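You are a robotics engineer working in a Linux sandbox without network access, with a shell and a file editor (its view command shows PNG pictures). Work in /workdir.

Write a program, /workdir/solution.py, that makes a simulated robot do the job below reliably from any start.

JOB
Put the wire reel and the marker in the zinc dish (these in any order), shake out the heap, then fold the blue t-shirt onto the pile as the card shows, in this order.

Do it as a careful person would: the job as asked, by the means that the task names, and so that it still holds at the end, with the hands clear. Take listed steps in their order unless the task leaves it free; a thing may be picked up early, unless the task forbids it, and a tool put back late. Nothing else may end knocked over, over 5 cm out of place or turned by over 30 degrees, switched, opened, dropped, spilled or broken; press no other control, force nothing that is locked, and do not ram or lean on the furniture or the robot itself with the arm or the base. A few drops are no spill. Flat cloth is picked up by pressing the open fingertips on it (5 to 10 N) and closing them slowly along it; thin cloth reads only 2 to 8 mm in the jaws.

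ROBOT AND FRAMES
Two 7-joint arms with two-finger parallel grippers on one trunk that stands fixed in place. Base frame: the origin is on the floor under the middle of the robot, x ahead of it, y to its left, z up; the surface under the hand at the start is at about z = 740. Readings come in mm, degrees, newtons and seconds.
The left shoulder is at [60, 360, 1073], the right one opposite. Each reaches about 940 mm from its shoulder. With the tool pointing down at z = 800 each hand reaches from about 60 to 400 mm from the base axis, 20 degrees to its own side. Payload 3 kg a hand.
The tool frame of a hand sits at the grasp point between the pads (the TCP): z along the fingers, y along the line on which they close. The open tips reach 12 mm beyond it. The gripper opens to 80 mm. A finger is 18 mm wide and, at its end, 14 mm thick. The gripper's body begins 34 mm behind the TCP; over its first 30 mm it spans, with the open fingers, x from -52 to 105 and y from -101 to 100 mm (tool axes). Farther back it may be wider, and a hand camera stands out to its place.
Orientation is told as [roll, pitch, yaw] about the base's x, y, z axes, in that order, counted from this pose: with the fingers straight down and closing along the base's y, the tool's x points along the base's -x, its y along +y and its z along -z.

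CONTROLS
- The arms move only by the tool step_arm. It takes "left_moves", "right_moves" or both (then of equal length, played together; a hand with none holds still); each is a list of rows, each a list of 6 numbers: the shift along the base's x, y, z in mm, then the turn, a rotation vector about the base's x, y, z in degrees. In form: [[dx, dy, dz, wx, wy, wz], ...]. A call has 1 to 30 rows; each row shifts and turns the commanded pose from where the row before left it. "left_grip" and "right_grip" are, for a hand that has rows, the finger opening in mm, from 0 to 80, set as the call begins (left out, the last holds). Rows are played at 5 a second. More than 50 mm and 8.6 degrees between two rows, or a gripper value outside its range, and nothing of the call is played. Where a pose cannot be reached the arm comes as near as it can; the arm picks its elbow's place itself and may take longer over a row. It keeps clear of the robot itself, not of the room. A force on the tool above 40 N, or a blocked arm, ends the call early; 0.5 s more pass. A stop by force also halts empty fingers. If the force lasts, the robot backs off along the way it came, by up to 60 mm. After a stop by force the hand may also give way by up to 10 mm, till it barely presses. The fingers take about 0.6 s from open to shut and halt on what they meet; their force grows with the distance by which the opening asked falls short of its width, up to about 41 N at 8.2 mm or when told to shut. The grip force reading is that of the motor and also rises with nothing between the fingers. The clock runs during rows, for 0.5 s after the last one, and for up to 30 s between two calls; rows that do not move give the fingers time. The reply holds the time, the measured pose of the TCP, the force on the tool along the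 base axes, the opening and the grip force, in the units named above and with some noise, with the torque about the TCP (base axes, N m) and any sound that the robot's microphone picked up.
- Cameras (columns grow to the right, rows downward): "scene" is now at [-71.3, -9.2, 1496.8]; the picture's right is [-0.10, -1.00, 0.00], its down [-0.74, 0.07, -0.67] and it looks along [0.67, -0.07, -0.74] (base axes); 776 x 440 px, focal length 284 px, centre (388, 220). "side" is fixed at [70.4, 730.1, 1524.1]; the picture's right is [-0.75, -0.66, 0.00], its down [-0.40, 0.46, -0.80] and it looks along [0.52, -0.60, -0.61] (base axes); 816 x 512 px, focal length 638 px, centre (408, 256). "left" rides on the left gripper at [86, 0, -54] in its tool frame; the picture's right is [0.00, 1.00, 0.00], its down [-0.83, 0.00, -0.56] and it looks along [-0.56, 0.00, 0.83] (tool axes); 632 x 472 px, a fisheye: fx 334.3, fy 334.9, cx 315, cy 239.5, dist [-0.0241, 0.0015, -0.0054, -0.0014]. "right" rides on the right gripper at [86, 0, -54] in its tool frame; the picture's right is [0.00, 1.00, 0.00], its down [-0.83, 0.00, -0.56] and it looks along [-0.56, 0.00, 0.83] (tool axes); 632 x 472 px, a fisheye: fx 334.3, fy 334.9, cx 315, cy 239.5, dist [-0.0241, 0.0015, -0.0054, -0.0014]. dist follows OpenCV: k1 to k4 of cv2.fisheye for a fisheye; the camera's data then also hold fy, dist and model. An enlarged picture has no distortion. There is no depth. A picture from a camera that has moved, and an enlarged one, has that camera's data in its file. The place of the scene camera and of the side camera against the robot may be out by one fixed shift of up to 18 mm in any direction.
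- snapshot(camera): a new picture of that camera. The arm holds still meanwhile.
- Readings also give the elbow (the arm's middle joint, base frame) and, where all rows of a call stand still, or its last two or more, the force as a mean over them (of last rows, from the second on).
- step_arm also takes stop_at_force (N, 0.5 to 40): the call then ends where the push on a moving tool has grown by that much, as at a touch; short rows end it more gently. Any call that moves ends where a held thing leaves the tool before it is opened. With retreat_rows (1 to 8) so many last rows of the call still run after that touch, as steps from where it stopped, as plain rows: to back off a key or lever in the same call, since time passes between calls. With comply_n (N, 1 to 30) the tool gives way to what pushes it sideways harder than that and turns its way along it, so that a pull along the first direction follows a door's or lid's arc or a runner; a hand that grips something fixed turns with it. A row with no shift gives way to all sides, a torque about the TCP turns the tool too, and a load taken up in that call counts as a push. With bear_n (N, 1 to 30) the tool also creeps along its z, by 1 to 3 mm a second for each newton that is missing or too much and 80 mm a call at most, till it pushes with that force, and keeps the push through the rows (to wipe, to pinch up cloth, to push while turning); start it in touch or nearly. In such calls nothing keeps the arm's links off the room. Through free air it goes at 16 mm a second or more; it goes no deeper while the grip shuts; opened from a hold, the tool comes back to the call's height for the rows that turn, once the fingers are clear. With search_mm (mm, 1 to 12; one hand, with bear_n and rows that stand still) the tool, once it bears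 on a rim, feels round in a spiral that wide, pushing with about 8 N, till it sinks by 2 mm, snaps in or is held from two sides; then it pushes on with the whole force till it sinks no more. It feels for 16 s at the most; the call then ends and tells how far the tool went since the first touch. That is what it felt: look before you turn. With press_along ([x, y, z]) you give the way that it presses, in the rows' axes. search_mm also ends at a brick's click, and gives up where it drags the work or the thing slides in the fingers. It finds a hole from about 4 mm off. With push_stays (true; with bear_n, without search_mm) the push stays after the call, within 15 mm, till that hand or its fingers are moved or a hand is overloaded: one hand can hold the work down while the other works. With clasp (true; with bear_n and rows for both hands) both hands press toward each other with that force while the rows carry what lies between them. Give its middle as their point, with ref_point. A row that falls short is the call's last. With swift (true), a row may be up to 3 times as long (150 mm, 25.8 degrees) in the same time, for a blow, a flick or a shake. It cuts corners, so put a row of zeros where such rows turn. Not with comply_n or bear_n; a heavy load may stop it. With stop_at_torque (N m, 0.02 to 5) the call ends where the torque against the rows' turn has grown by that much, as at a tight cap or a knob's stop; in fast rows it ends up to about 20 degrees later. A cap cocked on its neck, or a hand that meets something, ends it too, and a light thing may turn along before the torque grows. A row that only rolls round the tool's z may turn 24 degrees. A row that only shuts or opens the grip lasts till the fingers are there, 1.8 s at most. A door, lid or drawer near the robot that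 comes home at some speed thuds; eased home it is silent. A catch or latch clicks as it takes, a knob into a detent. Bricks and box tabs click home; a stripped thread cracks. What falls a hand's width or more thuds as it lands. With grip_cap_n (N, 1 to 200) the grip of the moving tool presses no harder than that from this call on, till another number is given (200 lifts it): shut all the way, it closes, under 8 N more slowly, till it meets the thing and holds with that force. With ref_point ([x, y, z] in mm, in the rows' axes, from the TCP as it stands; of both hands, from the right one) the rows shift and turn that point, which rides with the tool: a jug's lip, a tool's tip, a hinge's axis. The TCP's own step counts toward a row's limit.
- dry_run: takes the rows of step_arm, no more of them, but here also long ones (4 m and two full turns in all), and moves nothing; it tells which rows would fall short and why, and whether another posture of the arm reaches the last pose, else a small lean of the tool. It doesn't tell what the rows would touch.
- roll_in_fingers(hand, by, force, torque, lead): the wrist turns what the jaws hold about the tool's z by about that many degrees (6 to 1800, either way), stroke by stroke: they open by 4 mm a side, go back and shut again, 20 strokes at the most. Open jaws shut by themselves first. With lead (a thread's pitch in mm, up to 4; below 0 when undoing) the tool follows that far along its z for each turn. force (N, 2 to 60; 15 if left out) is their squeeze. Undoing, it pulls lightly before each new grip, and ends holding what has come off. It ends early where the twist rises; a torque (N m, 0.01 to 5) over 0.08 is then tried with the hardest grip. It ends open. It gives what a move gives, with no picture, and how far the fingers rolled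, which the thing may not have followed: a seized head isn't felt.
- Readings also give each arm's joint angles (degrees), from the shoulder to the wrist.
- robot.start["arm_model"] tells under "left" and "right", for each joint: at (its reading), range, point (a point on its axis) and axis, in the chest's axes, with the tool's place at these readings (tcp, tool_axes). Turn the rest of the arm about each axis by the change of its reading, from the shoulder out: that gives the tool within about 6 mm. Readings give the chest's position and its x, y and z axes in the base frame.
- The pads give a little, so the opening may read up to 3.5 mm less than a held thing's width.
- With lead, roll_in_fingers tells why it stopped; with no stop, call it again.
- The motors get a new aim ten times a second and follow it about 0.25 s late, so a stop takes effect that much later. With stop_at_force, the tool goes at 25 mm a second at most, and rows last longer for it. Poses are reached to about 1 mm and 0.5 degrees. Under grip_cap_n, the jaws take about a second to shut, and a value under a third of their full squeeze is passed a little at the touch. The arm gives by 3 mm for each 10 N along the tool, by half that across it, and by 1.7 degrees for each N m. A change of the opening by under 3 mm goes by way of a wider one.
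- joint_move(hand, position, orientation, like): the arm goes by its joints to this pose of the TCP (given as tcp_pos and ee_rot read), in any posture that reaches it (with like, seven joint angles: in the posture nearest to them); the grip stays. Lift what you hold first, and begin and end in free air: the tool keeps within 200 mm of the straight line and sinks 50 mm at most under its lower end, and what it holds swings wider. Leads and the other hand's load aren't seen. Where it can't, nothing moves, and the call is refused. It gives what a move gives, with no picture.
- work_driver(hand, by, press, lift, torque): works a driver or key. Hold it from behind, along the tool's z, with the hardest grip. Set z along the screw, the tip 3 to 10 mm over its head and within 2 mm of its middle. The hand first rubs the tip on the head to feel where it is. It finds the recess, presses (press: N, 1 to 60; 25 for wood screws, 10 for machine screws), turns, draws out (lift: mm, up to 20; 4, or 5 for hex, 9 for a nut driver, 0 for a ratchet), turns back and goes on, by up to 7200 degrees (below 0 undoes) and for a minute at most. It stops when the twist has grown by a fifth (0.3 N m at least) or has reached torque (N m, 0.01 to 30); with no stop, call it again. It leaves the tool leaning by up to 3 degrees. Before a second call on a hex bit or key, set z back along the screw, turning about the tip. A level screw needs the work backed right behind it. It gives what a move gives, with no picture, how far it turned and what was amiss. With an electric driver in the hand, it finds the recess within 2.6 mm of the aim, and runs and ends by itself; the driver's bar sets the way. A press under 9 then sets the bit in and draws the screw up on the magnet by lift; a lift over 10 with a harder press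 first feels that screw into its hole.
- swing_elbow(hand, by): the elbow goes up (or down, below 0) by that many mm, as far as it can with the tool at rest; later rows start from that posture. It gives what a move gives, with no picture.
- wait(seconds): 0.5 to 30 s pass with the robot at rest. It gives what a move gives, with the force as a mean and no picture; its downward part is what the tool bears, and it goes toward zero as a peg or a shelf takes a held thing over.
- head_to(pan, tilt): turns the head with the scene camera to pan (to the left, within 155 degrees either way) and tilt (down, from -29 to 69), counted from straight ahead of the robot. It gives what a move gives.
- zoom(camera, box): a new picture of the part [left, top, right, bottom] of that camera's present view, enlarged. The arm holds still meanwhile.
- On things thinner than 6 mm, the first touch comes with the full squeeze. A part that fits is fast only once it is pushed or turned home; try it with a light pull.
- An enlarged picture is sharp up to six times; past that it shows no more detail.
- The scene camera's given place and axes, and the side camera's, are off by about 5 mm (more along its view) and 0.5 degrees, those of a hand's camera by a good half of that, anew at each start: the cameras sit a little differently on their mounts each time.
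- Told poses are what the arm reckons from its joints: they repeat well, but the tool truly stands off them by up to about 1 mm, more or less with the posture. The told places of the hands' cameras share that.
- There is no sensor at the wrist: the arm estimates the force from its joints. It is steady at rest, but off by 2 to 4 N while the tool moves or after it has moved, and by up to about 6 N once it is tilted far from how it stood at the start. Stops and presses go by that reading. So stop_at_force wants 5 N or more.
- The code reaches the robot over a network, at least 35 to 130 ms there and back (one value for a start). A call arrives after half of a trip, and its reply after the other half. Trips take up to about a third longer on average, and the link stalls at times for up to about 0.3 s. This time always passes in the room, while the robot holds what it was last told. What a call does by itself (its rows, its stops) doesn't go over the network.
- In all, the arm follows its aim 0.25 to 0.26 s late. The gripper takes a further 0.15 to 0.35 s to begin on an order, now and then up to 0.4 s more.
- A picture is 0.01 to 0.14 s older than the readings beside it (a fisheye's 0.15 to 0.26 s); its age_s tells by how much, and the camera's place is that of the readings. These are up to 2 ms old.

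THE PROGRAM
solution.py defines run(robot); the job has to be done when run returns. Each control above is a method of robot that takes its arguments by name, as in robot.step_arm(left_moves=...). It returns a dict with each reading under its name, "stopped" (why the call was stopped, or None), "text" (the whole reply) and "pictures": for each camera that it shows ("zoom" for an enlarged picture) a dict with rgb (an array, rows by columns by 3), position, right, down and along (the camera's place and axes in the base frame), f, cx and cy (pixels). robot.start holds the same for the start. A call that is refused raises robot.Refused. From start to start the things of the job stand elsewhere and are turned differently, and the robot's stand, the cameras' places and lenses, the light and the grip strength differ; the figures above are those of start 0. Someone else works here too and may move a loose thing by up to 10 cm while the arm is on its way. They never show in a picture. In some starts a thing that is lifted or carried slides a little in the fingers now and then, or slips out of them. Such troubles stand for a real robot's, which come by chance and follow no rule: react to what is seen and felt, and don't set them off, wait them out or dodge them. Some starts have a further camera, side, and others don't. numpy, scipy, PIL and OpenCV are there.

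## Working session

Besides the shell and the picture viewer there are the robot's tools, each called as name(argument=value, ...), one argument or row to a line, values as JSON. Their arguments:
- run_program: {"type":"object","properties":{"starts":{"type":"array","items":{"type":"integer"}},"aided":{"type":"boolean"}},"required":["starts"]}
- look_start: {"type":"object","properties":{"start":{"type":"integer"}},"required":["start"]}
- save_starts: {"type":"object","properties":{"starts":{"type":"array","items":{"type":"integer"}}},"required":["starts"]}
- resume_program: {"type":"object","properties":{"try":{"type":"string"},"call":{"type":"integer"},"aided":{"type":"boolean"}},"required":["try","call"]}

Start 0 reads:
time_s: 0.0
left_tcp_pos: [499.0, 249.5, 1030.7]
left_ee_rot: [0.0, 0.0, 0.0]
left_wrist_force: [0.0, 0.0, 0.0]
left_ft_torque: [0.0, 0.0, 0.0]
left_gripper_width: 80.1
left_gripper_force: 0.1
left_joint angles: [6.4, -13.5, 7.5, 139.9, 2.2, 53.6, 12.4]
left_elbow: [64.0, 349.1, 1398.9]
right_tcp_pos: [565.2, -212.9, 1110.0]
right_ee_rot: [0.0, 0.0, 0.0]
right_wrist_force: [0.0, 0.0, 0.0]
right_ft_torque: [0.0, 0.0, 0.0]
right_gripper_width: 80.1
right_gripper_force: 0.0
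right_joint angles: [10.6, -5.3, 5.5, 118.8, 0.5, 66.4, 15.9]
right_elbow: [110.2, -342.9, 1395.0]
chest position: [-0.1, 0.1, 1073.1]
chest axes: [[1.0, 0.0, 0.0], [0.0, 1.0, 0.0], [0.0, 0.0, 1.0]]
head pan, tilt: [-5.7, 48.0]
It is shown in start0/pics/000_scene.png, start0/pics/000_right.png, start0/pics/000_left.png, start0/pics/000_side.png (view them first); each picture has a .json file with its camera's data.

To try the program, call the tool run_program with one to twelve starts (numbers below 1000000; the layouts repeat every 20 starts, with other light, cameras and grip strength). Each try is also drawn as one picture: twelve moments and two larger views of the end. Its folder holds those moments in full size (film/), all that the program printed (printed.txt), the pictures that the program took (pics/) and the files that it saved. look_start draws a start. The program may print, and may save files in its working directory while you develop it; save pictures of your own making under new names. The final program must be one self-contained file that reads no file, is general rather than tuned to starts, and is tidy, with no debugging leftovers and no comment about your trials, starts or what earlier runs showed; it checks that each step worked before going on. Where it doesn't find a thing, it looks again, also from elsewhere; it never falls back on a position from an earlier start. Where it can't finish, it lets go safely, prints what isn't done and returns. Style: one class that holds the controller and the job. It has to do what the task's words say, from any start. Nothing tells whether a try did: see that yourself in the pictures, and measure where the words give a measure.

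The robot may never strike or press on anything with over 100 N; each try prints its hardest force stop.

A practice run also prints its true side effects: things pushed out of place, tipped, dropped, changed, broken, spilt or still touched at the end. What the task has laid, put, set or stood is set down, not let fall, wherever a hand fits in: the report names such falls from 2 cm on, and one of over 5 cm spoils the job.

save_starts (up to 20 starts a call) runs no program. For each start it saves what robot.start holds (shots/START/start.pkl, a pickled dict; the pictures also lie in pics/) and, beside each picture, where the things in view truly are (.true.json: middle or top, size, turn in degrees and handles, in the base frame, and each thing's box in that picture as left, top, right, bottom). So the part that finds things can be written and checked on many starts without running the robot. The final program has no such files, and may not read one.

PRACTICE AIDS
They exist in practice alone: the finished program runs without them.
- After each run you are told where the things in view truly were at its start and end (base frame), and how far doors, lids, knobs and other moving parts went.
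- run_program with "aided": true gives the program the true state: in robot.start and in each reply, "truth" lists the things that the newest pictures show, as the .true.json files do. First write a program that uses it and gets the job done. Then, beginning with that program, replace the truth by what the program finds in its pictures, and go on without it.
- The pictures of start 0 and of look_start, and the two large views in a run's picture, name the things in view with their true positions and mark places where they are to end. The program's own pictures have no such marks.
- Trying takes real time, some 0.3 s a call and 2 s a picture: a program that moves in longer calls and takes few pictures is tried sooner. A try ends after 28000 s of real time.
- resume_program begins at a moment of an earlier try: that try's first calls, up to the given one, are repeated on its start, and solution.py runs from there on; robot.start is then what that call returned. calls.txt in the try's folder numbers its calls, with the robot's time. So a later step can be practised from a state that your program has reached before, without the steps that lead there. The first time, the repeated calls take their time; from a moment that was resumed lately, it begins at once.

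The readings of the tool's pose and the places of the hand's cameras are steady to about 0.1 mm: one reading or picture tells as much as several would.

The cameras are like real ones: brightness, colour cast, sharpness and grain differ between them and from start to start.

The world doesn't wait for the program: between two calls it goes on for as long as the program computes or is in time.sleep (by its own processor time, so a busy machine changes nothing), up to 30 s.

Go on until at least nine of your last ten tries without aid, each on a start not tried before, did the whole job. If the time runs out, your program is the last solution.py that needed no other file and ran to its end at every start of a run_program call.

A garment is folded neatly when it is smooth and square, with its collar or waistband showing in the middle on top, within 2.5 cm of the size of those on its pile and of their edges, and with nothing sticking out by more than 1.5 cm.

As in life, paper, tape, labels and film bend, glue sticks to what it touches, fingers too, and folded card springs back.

```bash
cd /workdir; ls -laR . | head -50; nproc; free -g; python3 -c "import cv2, numpy, scipy; print(cv2.__version__, numpy.__version__, scipy.__version__)"; for f in start0/pics/*.json; do echo $f; cat $f; echo; done
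```

```text
.:
total 16
drwxr-xr-x  4 agent agent 4096 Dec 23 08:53 .
drwxr-xr-x 22 root  root  4096 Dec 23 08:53 ..
drwxr-xr-x  2 agent agent 4096 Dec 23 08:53 pics
drwxr-xr-x  3 agent agent 4096 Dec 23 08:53 start0

./pics:
total 8
drwxr-xr-x 2 agent agent 4096 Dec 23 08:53 .
drwxr-xr-x 4 agent agent 4096 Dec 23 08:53 ..

./start0:
total 12
drwxr-xr-x 3 agent agent 4096 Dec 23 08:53 .
drwxr-xr-x 4 agent agent 4096 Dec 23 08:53 ..
drwxr-xr-x 2 agent agent 4096 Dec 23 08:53 pics

./start0/pics:
total 1744
drwxr-xr-x 2 agent agent   4096 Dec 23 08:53 .
drwxr-xr-x 3 agent agent   4096 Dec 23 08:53 ..
-rw-r--r-- 1 agent agent    269 Jan  1  1970 000_left.json
-rw-r--r-- 1 agent agent 436740 Jan  1  1970 000_left.png
-rw-r--r-- 1 agent agent    273 Jan  1  1970 000_right.json
-rw-r--r-- 1 agent agent 334157 Jan  1  1970 000_right.png
-rw-r--r-- 1 agent agent    196 Jan  1  1970 000_scene.json
-rw-r--r-- 1 agent agent 445814 Jan  1  1970 000_scene.png
-rw-r--r-- 1 agent agent    196 Jan  1  1970 000_side.json
-rw-r--r-- 1 agent agent 540436 Jan  1  1970 000_side.png
2
               total        used        free      shared  buff/cache   available
Mem:               3           0           3           0           0           3
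Swap:              0           0           0
4.12.0 2.3.5 1.16.1
start0/pics/000_left.json
{"position": [413.2, 249.7, 1084.1], "right": [0.0003, 1.0, 0.0002], "down": [0.8273, -0.0003, 0.5617], "along": [0.5617, -0.0, -0.8273], "f": 334.3, "cx": 315.0, "cy": 239.5, "fy": 334.9, "dist": [-0.0241, 0.0015, -0.0054, -0.0014], "model": "fisheye", "age_s": 0.222}
start0/pics/000_right.json
{"position": [479.1, -213.0, 1164.5], "right": [0.0011, 1.0, 0.0003], "down": [0.8267, -0.0011, 0.5627], "along": [0.5627, -0.0003, -0.8267], "f": 334.3, "cx": 315.0, "cy": 239.5, "fy": 334.9, "dist": [-0.0241, 0.0015, -0.0054, -0.0014], "model": "fisheye", "age_s": 0.192}
start0/pics/000_scene.json
{"position": [-71.3, -9.2, 1496.8], "right": [-0.0985, -0.9951, 0.0], "down": [-0.7396, 0.0732, -0.6691], "along": [0.6659, -0.0659, -0.7432], "f": 284.1, "cx": 388.0, "cy": 220.0, "age_s": 0.098}
start0/pics/000_side.json
{"position": [70.4, 730.1, 1524.1], "right": [-0.7524, -0.6587, 0.0], "down": [-0.3993, 0.4562, -0.7953], "along": [0.5238, -0.5984, -0.6062], "f": 638.3, "cx": 408.0, "cy": 256.0, "age_s": 0.091}
```

View /workdir/start0/pics/000_scene.png

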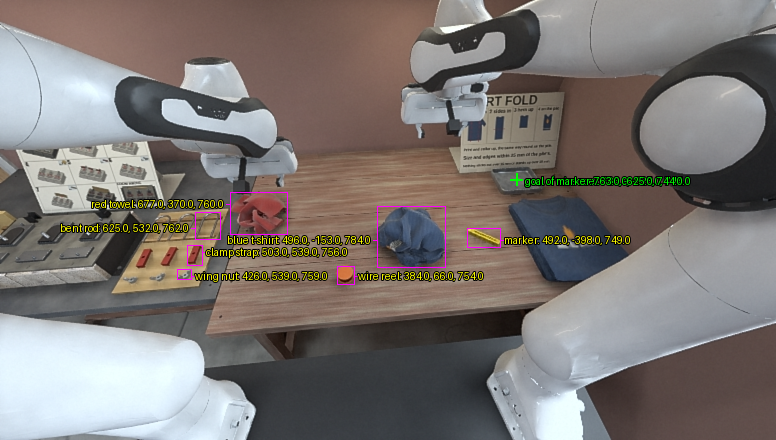

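View /workdir/start0/pics/000_side.png

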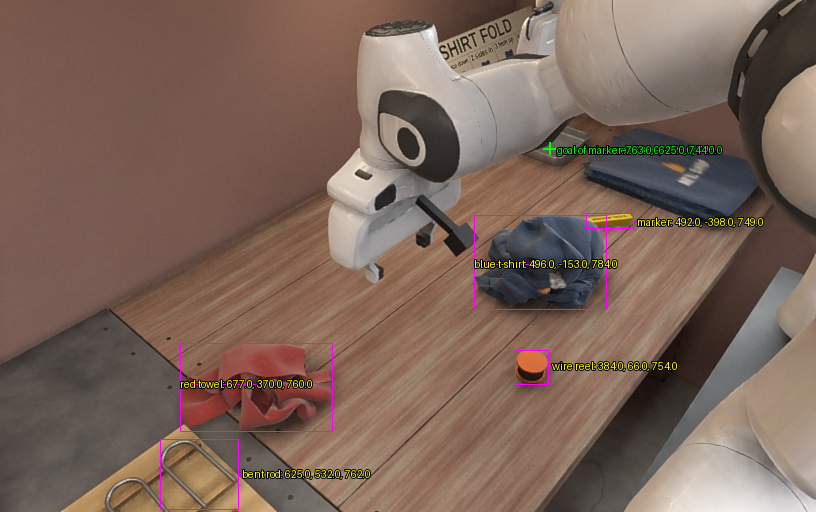

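View /workdir/start0/pics/000_left.png

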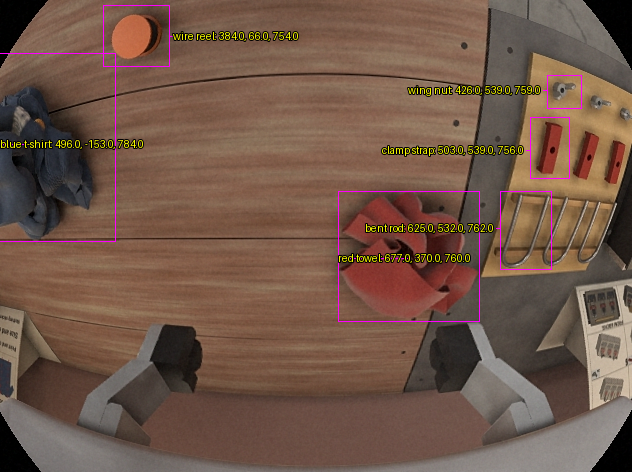

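View /workdir/start0/pics/000_right.png

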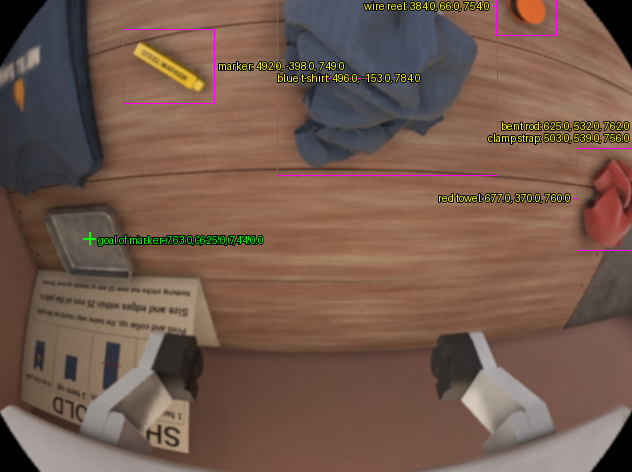

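save_starts(
  starts=[0,1,2,3,4,5,6,7,8,9,10,11,12,13,14,15,16,17,18,19],
)

```text
shots/0: start.pkl, pics/000_scene.true.json, pics/000_right.true.json, pics/000_left.true.json, pics/000_side.true.json
shots/1: start.pkl, pics/000_scene.true.json, pics/000_right.true.json, pics/000_left.true.json, pics/000_side.true.json
shots/2: start.pkl, pics/000_scene.true.json, pics/000_right.true.json, pics/000_left.true.json, pics/000_side.true.json
shots/3: start.pkl, pics/000_scene.true.json, pics/000_right.true.json, pics/000_left.true.json, pics/000_side.true.json
shots/4: start.pkl, pics/000_scene.true.json, pics/000_right.true.json, pics/000_left.true.json, pics/000_side.true.json
shots/5: start.pkl, pics/000_scene.true.json, pics/000_right.true.json, pics/000_left.true.json, pics/000_side.true.json
shots/6: start.pkl, pics/000_scene.true.json, pics/000_right.true.json, pics/000_left.true.json, pics/000_side.true.json
shots/7: start.pkl, pics/000_scene.true.json, pics/000_right.true.json, pics/000_left.true.json, pics/000_side.true.json
shots/8: start.pkl, pics/000_scene.true.json, pics/000_right.true.json, pics/000_left.true.json, pics/000_side.true.json
shots/9: start.pkl, pics/000_scene.true.json, pics/000_right.true.json, pics/000_left.true.json, pics/000_side.true.json
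shots/10: start.pkl, pics/000_scene.true.json, pics/000_right.true.json, pics/000_left.true.json, pics/000_side.true.json
shots/11: start.pkl, pics/000_scene.true.json, pics/000_right.true.json, pics/000_left.true.json, pics/000_side.true.json
shots/12: start.pkl, pics/000_scene.true.json, pics/000_right.true.json, pics/000_left.true.json, pics/000_side.true.json
shots/13: start.pkl, pics/000_scene.true.json, pics/000_right.true.json, pics/000_left.true.json, pics/000_side.true.json
shots/14: start.pkl, pics/000_scene.true.json, pics/000_right.true.json, pics/000_left.true.json, pics/000_side.true.json
shots/15: start.pkl, pics/000_scene.true.json, pics/000_right.true.json, pics/000_left.true.json, pics/000_side.true.json
shots/16: start.pkl, pics/000_scene.true.json, pics/000_right.true.json, pics/000_left.true.json, pics/000_side.true.json
shots/17: start.pkl, pics/000_scene.true.json, pics/000_right.true.json, pics/000_left.true.json, pics/000_side.true.json
shots/18: start.pkl, pics/000_scene.true.json, pics/000_right.true.json, pics/000_left.true.json, pics/000_side.true.json
shots/19: start.pkl, pics/000_scene.true.json, pics/000_right.true.json, pics/000_left.true.json, pics/000_side.true.json
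```

```bash
cd /workdir; ls shots/0 shots/0/pics shots/1/pics; cat shots/0/pics/000_scene.true.json; echo; python3 -c "
import pickle
d=pickle.load(open('shots/0/start.pkl','rb'))
for k,v in d.items():
    if k=='pictures':
        for c,p in v.items(): print(c,{a:(b if a!='rgb' else b.shape) for a,b in p.items()})
    else: print(k,':',v)
"
```

```text
shots/0:
pics
start.pkl

shots/0/pics:
000_left.json
000_left.png
000_left.true.json
000_right.json
000_right.png
000_right.true.json
000_scene.json
000_scene.png
000_scene.true.json
000_side.json
000_side.png
000_side.true.json

shots/1/pics:
000_left.json
000_left.png
000_left.true.json
000_right.json
000_right.png
000_right.true.json
000_scene.json
000_scene.png
000_scene.true.json
000_side.json
000_side.png
000_side.true.json
{"time_s": 0.0, "things": [{"name": "wire reel", "centre": [384.0, 66.0, 754.0], "size": [48.0, 48.0, 28.0], "yaw": 73.0, "tilt": 0, "foot_top_z": [740.0, 768.0], "box": [337, 266, 354, 284]}, {"name": "odds dish", "top": [763.0, -625.0, 744.0], "size": [164.0, 134.0], "yaw": -90.0}, {"name": "marker", "centre": [492.0, -398.0, 749.0], "size": [111.0, 18.0, 18.0], "yaw": 52.0, "tilt": 0, "foot_top_z": [740.0, 758.0], "box": [467, 228, 500, 247]}, {"name": "blue t-shirt", "centre": [496.0, -153.0, 784.0], "corners": [[420.0, -90.0, 802.0], [425.0, -243.0, 743.0], [640.0, -219.0, 747.0], [567.0, -45.0, 750.0]], "top_z": 884.0, "own_corners": [[503.0, -247.0, 743.0], [477.0, -143.0, 742.0], [621.0, -234.0, 752.0], [436.0, -222.0, 741.0]], "lies_open": 0.12, "neck": [527.0, -44.0, 744.0], "box": [377, 206, 445, 267]}, {"name": "red towel", "centre": [677.0, 370.0, 760.0], "corners": [[583.0, 319.0, 755.0], [717.0, 296.0, 752.0], [772.0, 452.0, 755.0], [640.0, 445.0, 748.0]], "top_z": 797.0, "own_corners":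 [[639.0, 365.0, 741.0], [599.0, 300.0, 762.0], [626.0, 326.0, 772.0], [707.0, 492.0, 741.0]], "lies_open": 0.25, "box": [230, 192, 287, 234]}, {"name": "clamp strap", "centre": [503.0, 539.0, 756.0], "size": [64.0, 20.0, 14.0], "yaw": 2.0, "tilt": 0, "foot_top_z": [749.0, 763.0], "box": [187, 245, 202, 265]}, {"name": "wing nut", "centre": [426.0, 539.0, 759.0], "size": [39.0, 17.0, 21.0], "yaw": -50.0, "tilt": 0, "foot_top_z": [749.0, 770.0], "box": [177, 269, 191, 279]}, {"name": "bent rod", "centre": [625.0, 532.0, 762.0], "size": [54.0, 117.0, 6.0], "yaw": -88.0, "tilt": 0, "foot_top_z": [759.0, 765.0], "box": [195, 212, 220, 239]}]}
stopped : None
text : time_s: 0.0
left_tcp_pos: [499.0, 249.5, 1030.7]
left_ee_rot: [0.0, 0.0, 0.0]
left_wrist_force: [0.0, 0.0, 0.0]
left_ft_torque: [0.0, 0.0, 0.0]
left_gripper_width: 80.1
left_gripper_force: 0.1
left_joint angles: [6.4, -13.5, 7.5, 139.9, 2.2, 53.6, 12.4]
left_elbow: [64.0, 349.1, 1398.9]
right_tcp_pos: [565.2, -212.9, 1110.0]
right_ee_rot: [0.0, 0.0, 0.0]
right_wrist_force: [0.0, 0.0, 0.0]
right_ft_torque: [0.0, 0.0, 0.0]
right_gripper_width: 80.1
right_gripper_force: 0.0
right_joint angles: [10.6, -5.3, 5.5, 118.8, 0.5, 66.4, 15.9]
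right_elbow: [110.2, -342.9, 1395.0]
chest position: [-0.1, 0.1, 1073.1]
chest axes: [[1.0, 0.0, 0.0], [0.0, 1.0, 0.0], [0.0, 0.0, 1.0]]
head pan, tilt: [-5.7, 48.0]
time_s : 0.0
left_tcp_pos : [499.0, 249.5, 1030.7]
left_ee_rot : [0.0, 0.0, 0.0]
left_wrist_force : [0.0, 0.0, 0.0]
left_ft_torque : [0.0, 0.0, 0.0]
left_gripper_width : 80.1
left_gripper_force : 0.1
left_joint angles : [6.4, -13.5, 7.5, 139.9, 2.2, 53.6, 12.4]
left_elbow : [64.0, 349.1, 1398.9]
right_tcp_pos : [565.2, -212.9, 1110.0]
right_ee_rot : [0.0, 0.0, 0.0]
right_wrist_force : [0.0, 0.0, 0.0]
right_ft_torque : [0.0, 0.0, 0.0]
right_gripper_width : 80.1
right_gripper_force : 0.0
right_joint angles : [10.6, -5.3, 5.5, 118.8, 0.5, 66.4, 15.9]
right_elbow : [110.2, -342.9, 1395.0]
chest position : [-0.1, 0.1, 1073.1]
chest axes : [[1.0, 0.0, 0.0], [0.0, 1.0, 0.0], [0.0, 0.0, 1.0]]
head pan, tilt : [-5.7, 48.0]
scene {'position': array([ -71.3,   -9.2, 1496.8]), 'right': array([-0.0985, -0.9951,  0.    ]), 'down': array([-0.7396,  0.0732, -0.6691]), 'along': array([ 0.6659, -0.0659, -0.7432]), 'f': 284.1, 'cx': 388.0, 'cy': 220.0, 'age_s': 0.098, 'rgb': (440, 776, 3)}
right {'position': array([ 479.1, -213. , 1164.5]), 'right': array([1.1e-03, 1.0e+00, 3.0e-04]), 'down': array([ 0.8267, -0.0011,  0.5627]), 'along': array([ 5.627e-01, -3.000e-04, -8.267e-01]), 'f': 334.3, 'cx': 315.0, 'cy': 239.5, 'fy': 334.9, 'dist': array([-0.0241,  0.0015, -0.0054, -0.0014]), 'model': 'fisheye', 'age_s': 0.192, 'rgb': (472, 632, 3)}
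left {'position': array([ 413.2,  249.7, 1084.1]), 'right': array([3.e-04, 1.e+00, 2.e-04]), 'down': array([ 8.273e-01, -3.000e-04,  5.617e-01]), 'along': array([ 0.5617, -0.    , -0.8273]), 'f': 334.3, 'cx': 315.0, 'cy': 239.5, 'fy': 334.9, 'dist': array([-0.0241,  0.0015, -0.0054, -0.0014]), 'model': 'fisheye', 'age_s': 0.222, 'rgb': (472, 632, 3)}
side {'position': array([  70.4,  730.1, 1524.1]), 'right': array([-0.7524, -0.6587,  0.    ]), 'down': array([-0.3993,  0.4562, -0.7953]), 'along': array([ 0.5238, -0.5984, -0.6062]), 'f': 638.3, 'cx': 408.0, 'cy': 256.0, 'age_s': 0.091, 'rgb': (512, 816, 3)}
arm_model : {'left': {'at': [6.43, -13.51, 7.5, 139.85, 2.17, 53.61, 12.45], 'range': [[-164.0, 164.0], [-99.0, 99.0], [-164.0, 164.0], [6.0, 174.0], [-164.0, 164.0], [-33.0, 179.0], [-209.0, 119.0]], 'point': [[60.0, 360.0, 0.0], [60.0, 360.0, 0.0], [-13.3, 368.3, 307.3], [64.5, 348.7, 326.4], [413.3, 268.5, 164.6], [413.3, 268.5, 164.6], [499.2, 249.6, 57.6]], 'axis': [[0.0, 0.0, -1.0], [0.112, 0.9937, 0.0], [0.2321, -0.0262, -0.9723], [0.2372, 0.971, 0.0305], [-0.7857, 0.1733, 0.5939], [0.2155, 0.9765, 0.0001], [0.0008, -0.0003, 1.0]], 'slides': [False, False, False, False, False, False, False], 'tcp': [499.1, 249.6, -42.4], 'tool_axes': [[-1.0, 0.0, 0.0008], [0.0, 1.0, 0.0003], [-0.0008, 0.0003, -1.0]]}, 'right': {'at': [10.59, -5.26, 5.47, 118.85, 0.54, 66.36, 15.86], 'range': [[-164.0, 164.0], [-99.0, 99.0], [-164.0, 164.0], [6.0, 174.0], [-164.0, 164.0], [-33.0, 179.0], [-209.0, 119.0]], 'point': [[60.0, -360.0, 0.0], [60.0, -360.0, 0.0], [31.5, -365.3, 314.7], [110.4, -342.6, 322.2], [480.6, -236.9, 244.0], [480.6, -236.9, 244.0], [565.3, -212.9, 137.0]], 'axis': [[0.0, 0.0, 1.0], [-0.1838, 0.983, 0.0], [-0.0902, -0.0169, 0.9958], [-0.2762, 0.9611, -0.0087], [0.8816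, 0.2497, -0.4005], [-0.2726, 0.9621, -0.0001], [0.0005, 0.0, -1.0]], 'slides': [False, False, False, False, False, False, False], 'tcp': [565.3, -212.9, 37.0], 'tool_axes': [[-1.0, 0.0008, -0.0005], [0.0008, 1.0, 0.0], [0.0005, 0.0, -1.0]]}}
```

```bash
cd /workdir; mkdir -p dev/out; cat > dev/sheet.py <<'E'
import pickle,cv2,numpy as np,sys
def sheet(ims,cols,scale=1):
    h=max(i.shape[0] for i in ims);w=max(i.shape[1] for i in ims)
    rows=(len(ims)+cols-1)//cols
    S=np.zeros((rows*h,cols*w,3),np.uint8)
    for k,i in enumerate(ims):
        r,c=divmod(k,cols);S[r*h:r*h+i.shape[0],c*w:c*w+i.shape[1]]=i
    if scale!=1: S=cv2.resize(S,None,fx=scale,fy=scale,interpolation=cv2.INTER_AREA)
    return S
if __name__=='__main__':
    for a in (0,10):
        ims=[]
        for s in range(a,a+10):
            d=pickle.load(open(f'shots/{s}/start.pkl','rb'))
            im=d['pictures']['scene']['rgb'][:,:,::-1].copy()
            cv2.putText(im,str(s),(10,30),0,1,(0,255,0),2)
            ims.append(im)
        cv2.imwrite(f'dev/out/scenes{a}.png',sheet(ims,2))
E
python3 dev/sheet.py
python3 - <<'E'
import json,pickle,glob
for s in range(20):
    d=pickle.load(open(f'/workdir/shots/{s}/start.pkl','rb'))
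    print(s,list(d['pictures']),d['head pan, tilt'],d['left_tcp_pos'],d['right_tcp_pos'],d['chest position'],d['pictures']['scene']['position'],d['pictures']['scene']['f'],d['pictures']['scene']['rgb'].shape)
    seen={}
    for f in glob.glob(f'/workdir/shots/{s}/pics/*.true.json'):
        for t in json.load(open(f))['things']: seen[t['name']]=t
    for n,t in seen.items():
        print('    ',n,t.get('centre',t.get('top')),t.get('size'),t.get('yaw'),t.get('top_z'),t.get('tilt'))
E
```

```text
0 ['scene', 'right', 'left', 'side'] [-5.7, 48.0] [499.0, 249.5, 1030.7] [565.2, -212.9, 1110.0] [-0.1, 0.1, 1073.1] [ -71.3   -9.2 1496.8] 284.1 (440, 776, 3)
     wire reel [384.0, 66.0, 754.0] [48.0, 48.0, 28.0] 73.0 None 0
     odds dish [763.0, -625.0, 744.0] [164.0, 134.0] -90.0 None None
     marker [492.0, -398.0, 749.0] [111.0, 18.0, 18.0] 52.0 None 0
     blue t-shirt [496.0, -153.0, 784.0] None None 884.0 None
     red towel [677.0, 370.0, 760.0] None None 797.0 None
     clamp strap [503.0, 539.0, 756.0] [64.0, 20.0, 14.0] 2.0 None 0
     wing nut [426.0, 539.0, 759.0] [39.0, 17.0, 21.0] -50.0 None 0
     bent rod [625.0, 532.0, 762.0] [54.0, 117.0, 6.0] -88.0 None 0
1 ['scene', 'right', 'left', 'side'] [0.1, 45.8] [448.8, 271.8, 1087.0] [512.0, -165.1, 1070.5] [-0.1, 0.1, 1073.0] [-6.8300e+01  2.0000e-01  1.5004e+03] 306.9 (440, 776, 3)
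     wire reel [412.0, 139.0, 754.0] [48.0, 48.0, 28.0] 101.0 None 0
     odds dish [763.0, -525.0, 744.0] [164.0, 134.0] -90.0 None None
     marker [460.0, -288.0, 749.0] [111.0, 18.0, 18.0] 57.0 None 0
     blue t-shirt [496.0, -53.0, 784.0] None None 884.0 None
     red towel [677.0, 470.0, 760.0] None None 797.0 None
2 ['scene', 'right', 'left', 'side'] [-0.7, 46.9] [506.9, 331.6, 1101.9] [520.1, -158.3, 1037.7] [0.1, -0.2, 1073.1] [-6.9600e+01 -1.2000e+00  1.4987e+03] 318.4 (440, 776, 3)
     wire reel [415.0, 139.0, 754.0] [48.0, 48.0, 28.0] 75.0 None 0
     odds dish [763.0, -525.0, 744.0] [164.0, 134.0] -90.0 None None
     marker [479.0, -296.0, 749.0] [111.0, 18.0, 18.0] 60.0 None 0
     blue t-shirt [541.0, -36.0, 784.0] None None 884.0 None
     red towel [677.0, 470.0, 760.0] None None 797.0 None
3 ['scene', 'right', 'left', 'side'] [1.4, 45.0] [578.4, 385.8, 1023.1] [645.9, -124.0, 1073.9] [-0.1, -0.1, 1073.0] [ -67.5    2.4 1501.8] 298.9 (440, 776, 3)
     wire reel [459.0, 185.0, 754.0] [48.0, 48.0, 28.0] 94.0 None 0
     odds dish [763.0, -525.0, 744.0] [164.0, 134.0] -90.0 None None
     marker [465.0, -300.0, 749.0] [111.0, 18.0, 18.0] 72.0 None 0
     blue t-shirt [541.0, -36.0, 784.0] None None 884.0 None
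     red towel [677.0, 470.0, 760.0] None None 797.0 None
     bent rod [624.0, 714.0, 762.0] [54.0, 117.0, 6.0] -92.0 None 0
     clamp strap [503.0, 714.0, 756.0] [64.0, 20.0, 14.0] -3.0 None 0
     wing nut [426.0, 714.0, 759.0] [39.0, 17.0, 21.0] -70.0 None 0
     rod board [551.0, 714.0, 749.0] [240.0, 320.0, 19.0] -90.0 None 0
4 ['scene', 'right', 'left', 'side'] [-10.0, 45.4] [621.3, 205.2, 1084.7] [510.1, -355.1, 1071.5] [-0.0, 0.0, 1073.0] [ -69.3  -16.6 1501.2] 274.2 (440, 776, 3)
     wire reel [457.0, -33.0, 754.0] [48.0, 48.0, 28.0] 98.0 None 0
     odds dish [763.0, -725.0, 744.0] [164.0, 134.0] -90.0 None None
     marker [430.0, -502.0, 749.0] [111.0, 18.0, 18.0] 76.0 None 0
     blue t-shirt [496.0, -253.0, 784.0] None None 884.0 None
     red towel [677.0, 270.0, 760.0] None None 797.0 None
     bent rod [625.0, 514.0, 762.0] [54.0, 117.0, 6.0] -92.0 None 0
     clamp strap [503.0, 439.0, 756.0] [64.0, 20.0, 14.0] 2.0 None 0
     wing nut [426.0, 439.0, 759.0] [39.0, 17.0, 21.0] -50.0 None 0
5 ['scene', 'right', 'left', 'side'] [-2.6, 47.7] [569.3, 308.7, 1121.0] [627.0, -148.5, 1019.9] [-0.0, 0.1, 1073.1] [ -70.6   -4.2 1497.3] 296.6 (440, 776, 3)
     wire reel [431.0, 153.0, 754.0] [48.0, 48.0, 28.0] 69.0 None 0
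     odds dish [763.0, -525.0, 744.0] [164.0, 134.0] -90.0 None None
     marker [397.0, -280.0, 749.0] [111.0, 18.0, 18.0] 59.0 None 0
     blue t-shirt [541.0, -36.0, 784.0] None None 884.0 None
     red towel [677.0, 470.0, 760.0] None None 797.0 None
6 ['scene', 'right', 'left', 'side'] [-0.9, 48.3] [551.1, 327.9, 1031.9] [524.5, -158.8, 1050.3] [0.1, -0.0, 1072.9] [ -71.1   -1.5 1496.3] 317.6 (440, 776, 3)
     wire reel [363.0, 177.0, 754.0] [48.0, 48.0, 28.0] 63.0 None 0
     odds dish [763.0, -525.0, 744.0] [164.0, 134.0] -90.0 None None
     marker [487.0, -293.0, 749.0] [111.0, 18.0, 18.0] 109.0 None 0
     blue t-shirt [541.0, -36.0, 784.0] None None 884.0 None
     red towel [677.0, 470.0, 760.0] None None 797.0 None
     bent rod [624.0, 632.0, 762.0] [54.0, 117.0, 6.0] -88.0 None 0
     clamp strap [503.0, 639.0, 756.0] [64.0, 20.0, 14.0] 2.0 None 0
     wing nut [426.0, 639.0, 759.0] [39.0, 17.0, 21.0] -50.0 None 0
7 ['scene', 'right', 'left', 'side'] [1.3, 45.1] [590.7, 363.0, 1112.5] [515.8, -138.4, 1115.4] [-0.0, -0.1, 1073.1] [ -67.6    2.2 1501.6] 329.9 (440, 776, 3)
     wire reel [416.0, 174.0, 754.0] [48.0, 48.0, 28.0] 64.0 None 0
     odds dish [763.0, -525.0, 744.0] [164.0, 134.0] -90.0 None None
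     marker [474.0, -283.0, 749.0] [111.0, 18.0, 18.0] 51.0 None 0
     blue t-shirt [496.0, -53.0, 784.0] None None 884.0 None
     red towel [677.0, 470.0, 760.0] None None 797.0 None
     bent rod [625.0, 632.0, 762.0] [54.0, 117.0, 6.0] -88.0 None 0
8 ['scene', 'right', 'left', 'side'] [-4.0, 45.3] [521.2, 212.9, 1087.5] [461.6, -258.6, 1101.1] [-0.0, 0.1, 1073.1] [ -68.    -6.7 1501.3] 278.9 (440, 776, 3)
     wire reel [414.0, 55.0, 754.0] [48.0, 48.0, 28.0] 66.0 None 0
     odds dish [763.0, -625.0, 744.0] [164.0, 134.0] -90.0 None None
     marker [478.0, -376.0, 749.0] [111.0, 18.0, 18.0] 88.0 None 0
     blue t-shirt [496.0, -153.0, 784.0] None None 884.0 None
     red towel [677.0, 370.0, 760.0] None None 797.0 None
9 ['scene', 'right', 'left', 'side'] [-4.7, 46.2] [564.7, 184.4, 1059.9] [593.4, -251.2, 1104.7] [-0.1, -0.1, 1073.1] [ -69.1   -7.8 1499.7] 361.2 (440, 776, 3)
     wire reel [401.0, 88.0, 754.0] [48.0, 48.0, 28.0] 102.0 None 0
     odds dish [763.0, -625.0, 744.0] [164.0, 134.0] -90.0 None None
     marker [470.0, -398.0, 749.0] [111.0, 18.0, 18.0] 102.0 None 0
     blue t-shirt [496.0, -153.0, 784.0] None None 884.0 None
     red towel [677.0, 370.0, 760.0] None None 797.0 None
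10 ['scene', 'right', 'left', 'side'] [-0.3, 46.0] [568.5, 273.9, 1030.2] [491.3, -175.9, 1038.8] [-0.1, 0.1, 1072.9] [-6.8500e+01 -6.0000e-01  1.5001e+03] 264.0 (440, 776, 3)
     wire reel [439.0, 192.0, 754.0] [48.0, 48.0, 28.0] 117.0 None 0
     odds dish [763.0, -525.0, 744.0] [164.0, 134.0] -90.0 None None
     marker [451.0, -275.0, 749.0] [111.0, 18.0, 18.0] 87.0 None 0
     blue t-shirt [541.0, -36.0, 784.0] None None 884.0 None
     red towel [677.0, 470.0, 760.0] None None 797.0 None
11 ['scene', 'right', 'left', 'side'] [-3.5, 48.1] [495.1, 258.2, 1093.9] [544.7, -142.8, 1106.5] [0.1, 0.0, 1073.0] [ -71.1   -5.7 1496.7] 327.9 (440, 776, 3)
     wire reel [433.0, 191.0, 754.0] [48.0, 48.0, 28.0] 51.0 None 0
     odds dish [763.0, -525.0, 744.0] [164.0, 134.0] -90.0 None None
     marker [488.0, -290.0, 749.0] [111.0, 18.0, 18.0] 52.0 None 0
     blue t-shirt [496.0, -53.0, 784.0] None None 884.0 None
     red towel [677.0, 470.0, 760.0] None None 797.0 None
12 ['scene', 'right', 'left', 'side'] [1.3, 47.7] [565.1, 378.1, 1040.4] [565.0, -126.6, 1017.2] [-0.0, 0.1, 1073.1] [ -70.4    2.  1497.3] 336.8 (440, 776, 3)
     wire reel [459.0, 167.0, 754.0] [48.0, 48.0, 28.0] 88.0 None 0
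     odds dish [763.0, -525.0, 744.0] [164.0, 134.0] -90.0 None None
     marker [354.0, -293.0, 749.0] [111.0, 18.0, 18.0] 67.0 None 0
     blue t-shirt [541.0, -37.0, 784.0] None None 884.0 None
     red towel [677.0, 470.0, 760.0] None None 797.0 None
     bent rod [625.0, 714.0, 762.0] [54.0, 117.0, 6.0] -92.0 None 0
     clamp strap [503.0, 714.0, 756.0] [64.0, 20.0, 14.0] -3.0 None 0
     wing nut [426.0, 639.0, 759.0] [39.0, 17.0, 21.0] -50.0 None 0
     rod board [551.0, 714.0, 749.0] [240.0, 320.0, 19.0] -90.0 None 0
13 ['scene', 'right', 'left', 'side'] [-0.5, 46.6] [547.4, 276.5, 1068.7] [552.4, -144.1, 1076.3] [-0.0, 0.0, 1072.9] [-6.930e+01 -8.000e-01  1.499e+03] 340.5 (440, 776, 3)
     wire reel [390.0, 163.0, 754.0] [48.0, 48.0, 28.0] 55.0 None 0
     odds dish [763.0, -525.0, 744.0] [164.0, 134.0] -90.0 None None
     marker [420.0, -293.0, 749.0] [111.0, 18.0, 18.0] 107.0 None 0
     blue t-shirt [496.0, -53.0, 784.0] None None 884.0 None
     red towel [677.0, 470.0, 760.0] None None 797.0 None
14 ['scene', 'right', 'left', 'side'] [1.0, 45.5] [500.9, 292.4, 1021.1] [619.5, -195.0, 1100.5] [-0.1, 0.1, 1073.1] [ -68.1    1.7 1500.9] 322.6 (440, 776, 3)
     wire reel [379.0, 191.0, 754.0] [48.0, 48.0, 28.0] 63.0 None 0
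     odds dish [763.0, -525.0, 744.0] [164.0, 134.0] -90.0 None None
     marker [440.0, -271.0, 749.0] [111.0, 18.0, 18.0] 65.0 None 0
     blue t-shirt [496.0, -53.0, 784.0] None None 884.0 None
     red towel [677.0, 470.0, 760.0] None None 797.0 None
     clamp strap [503.0, 639.0, 756.0] [64.0, 20.0, 14.0] 2.0 None 0
     wing nut [426.0, 639.0, 759.0] [39.0, 17.0, 21.0] -50.0 None 0
     bent rod [624.0, 632.0, 762.0] [54.0, 117.0, 6.0] -88.0 None 0
15 ['scene', 'right', 'left', 'side'] [-2.0, 48.1] [509.6, 236.5, 1030.5] [493.8, -169.6, 1083.4] [-0.1, -0.2, 1072.9] [ -71.    -3.3 1496.7] 305.7 (440, 776, 3)
     wire reel [453.0, 192.0, 754.0] [48.0, 48.0, 28.0] 119.0 None 0
     odds dish [763.0, -525.0, 744.0] [164.0, 134.0] -90.0 None None
     marker [376.0, -295.0, 749.0] [111.0, 18.0, 18.0] 79.0 None 0
     blue t-shirt [496.0, -53.0, 784.0] None None 884.0 None
     red towel [677.0, 470.0, 760.0] None None 797.0 None
16 ['scene', 'right', 'left', 'side'] [-6.7, 48.6] [647.3, 192.9, 1052.0] [562.0, -240.1, 1063.7] [-0.0, -0.1, 1073.1] [ -72.1  -10.7 1495.9] 264.2 (440, 776, 3)
     wire reel [401.0, 55.0, 754.0] [48.0, 48.0, 28.0] 63.0 None 0
     odds dish [763.0, -625.0, 744.0] [164.0, 134.0] -90.0 None None
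     marker [476.0, -401.0, 749.0] [111.0, 18.0, 18.0] 100.0 None 0
     blue t-shirt [541.0, -136.0, 784.0] None None 884.0 None
     red towel [677.0, 370.0, 760.0] None None 797.0 None
     bent rod [624.0, 532.0, 762.0] [54.0, 117.0, 6.0] -88.0 None 0
17 ['scene', 'right', 'left', 'side'] [-4.1, 47.6] [559.5, 334.2, 1101.4] [656.4, -137.0, 1108.9] [0.1, 0.1, 1073.0] [ -70.5   -6.6 1497.6] 279.5 (440, 776, 3)
     wire reel [447.0, 187.0, 754.0] [48.0, 48.0, 28.0] 108.0 None 0
     odds dish [763.0, -525.0, 744.0] [164.0, 134.0] -90.0 None None
     marker [446.0, -284.0, 749.0] [111.0, 18.0, 18.0] 93.0 None 0
     blue t-shirt [496.0, -53.0, 784.0] None None 884.0 None
     red towel [677.0, 470.0, 760.0] None None 797.0 None
18 ['scene', 'right', 'left', 'side'] [-5.0, 46.8] [486.9, 206.3, 1089.3] [511.1, -245.6, 1074.3] [-0.1, 0.0, 1073.1] [ -69.8   -8.3 1498.8] 300.8 (440, 776, 3)
     wire reel [386.0, 72.0, 754.0] [48.0, 48.0, 28.0] 49.0 None 0
     odds dish [763.0, -625.0, 744.0] [164.0, 134.0] -90.0 None None
     marker [469.0, -391.0, 749.0] [111.0, 18.0, 18.0] 72.0 None 0
     blue t-shirt [541.0, -136.0, 784.0] None None 884.0 None
     red towel [677.0, 370.0, 760.0] None None 797.0 None
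19 ['scene', 'right', 'left', 'side'] [-1.9, 46.1] [493.7, 294.0, 1099.3] [518.2, -140.4, 1049.9] [-0.2, -0.2, 1072.9] [ -68.8   -3.2 1499.9] 356.6 (440, 776, 3)
     wire reel [455.0, 153.0, 754.0] [48.0, 48.0, 28.0] 82.0 None 0
     odds dish [765.0, -510.0, 744.0] [164.0, 134.0] -90.0 None None
     marker [390.0, -286.0, 749.0] [111.0, 18.0, 18.0] 77.0 None 0
     blue t-shirt [496.0, -53.0, 784.0] None None 884.0 None
     red towel [677.0, 470.0, 760.0] None None 797.0 None
```

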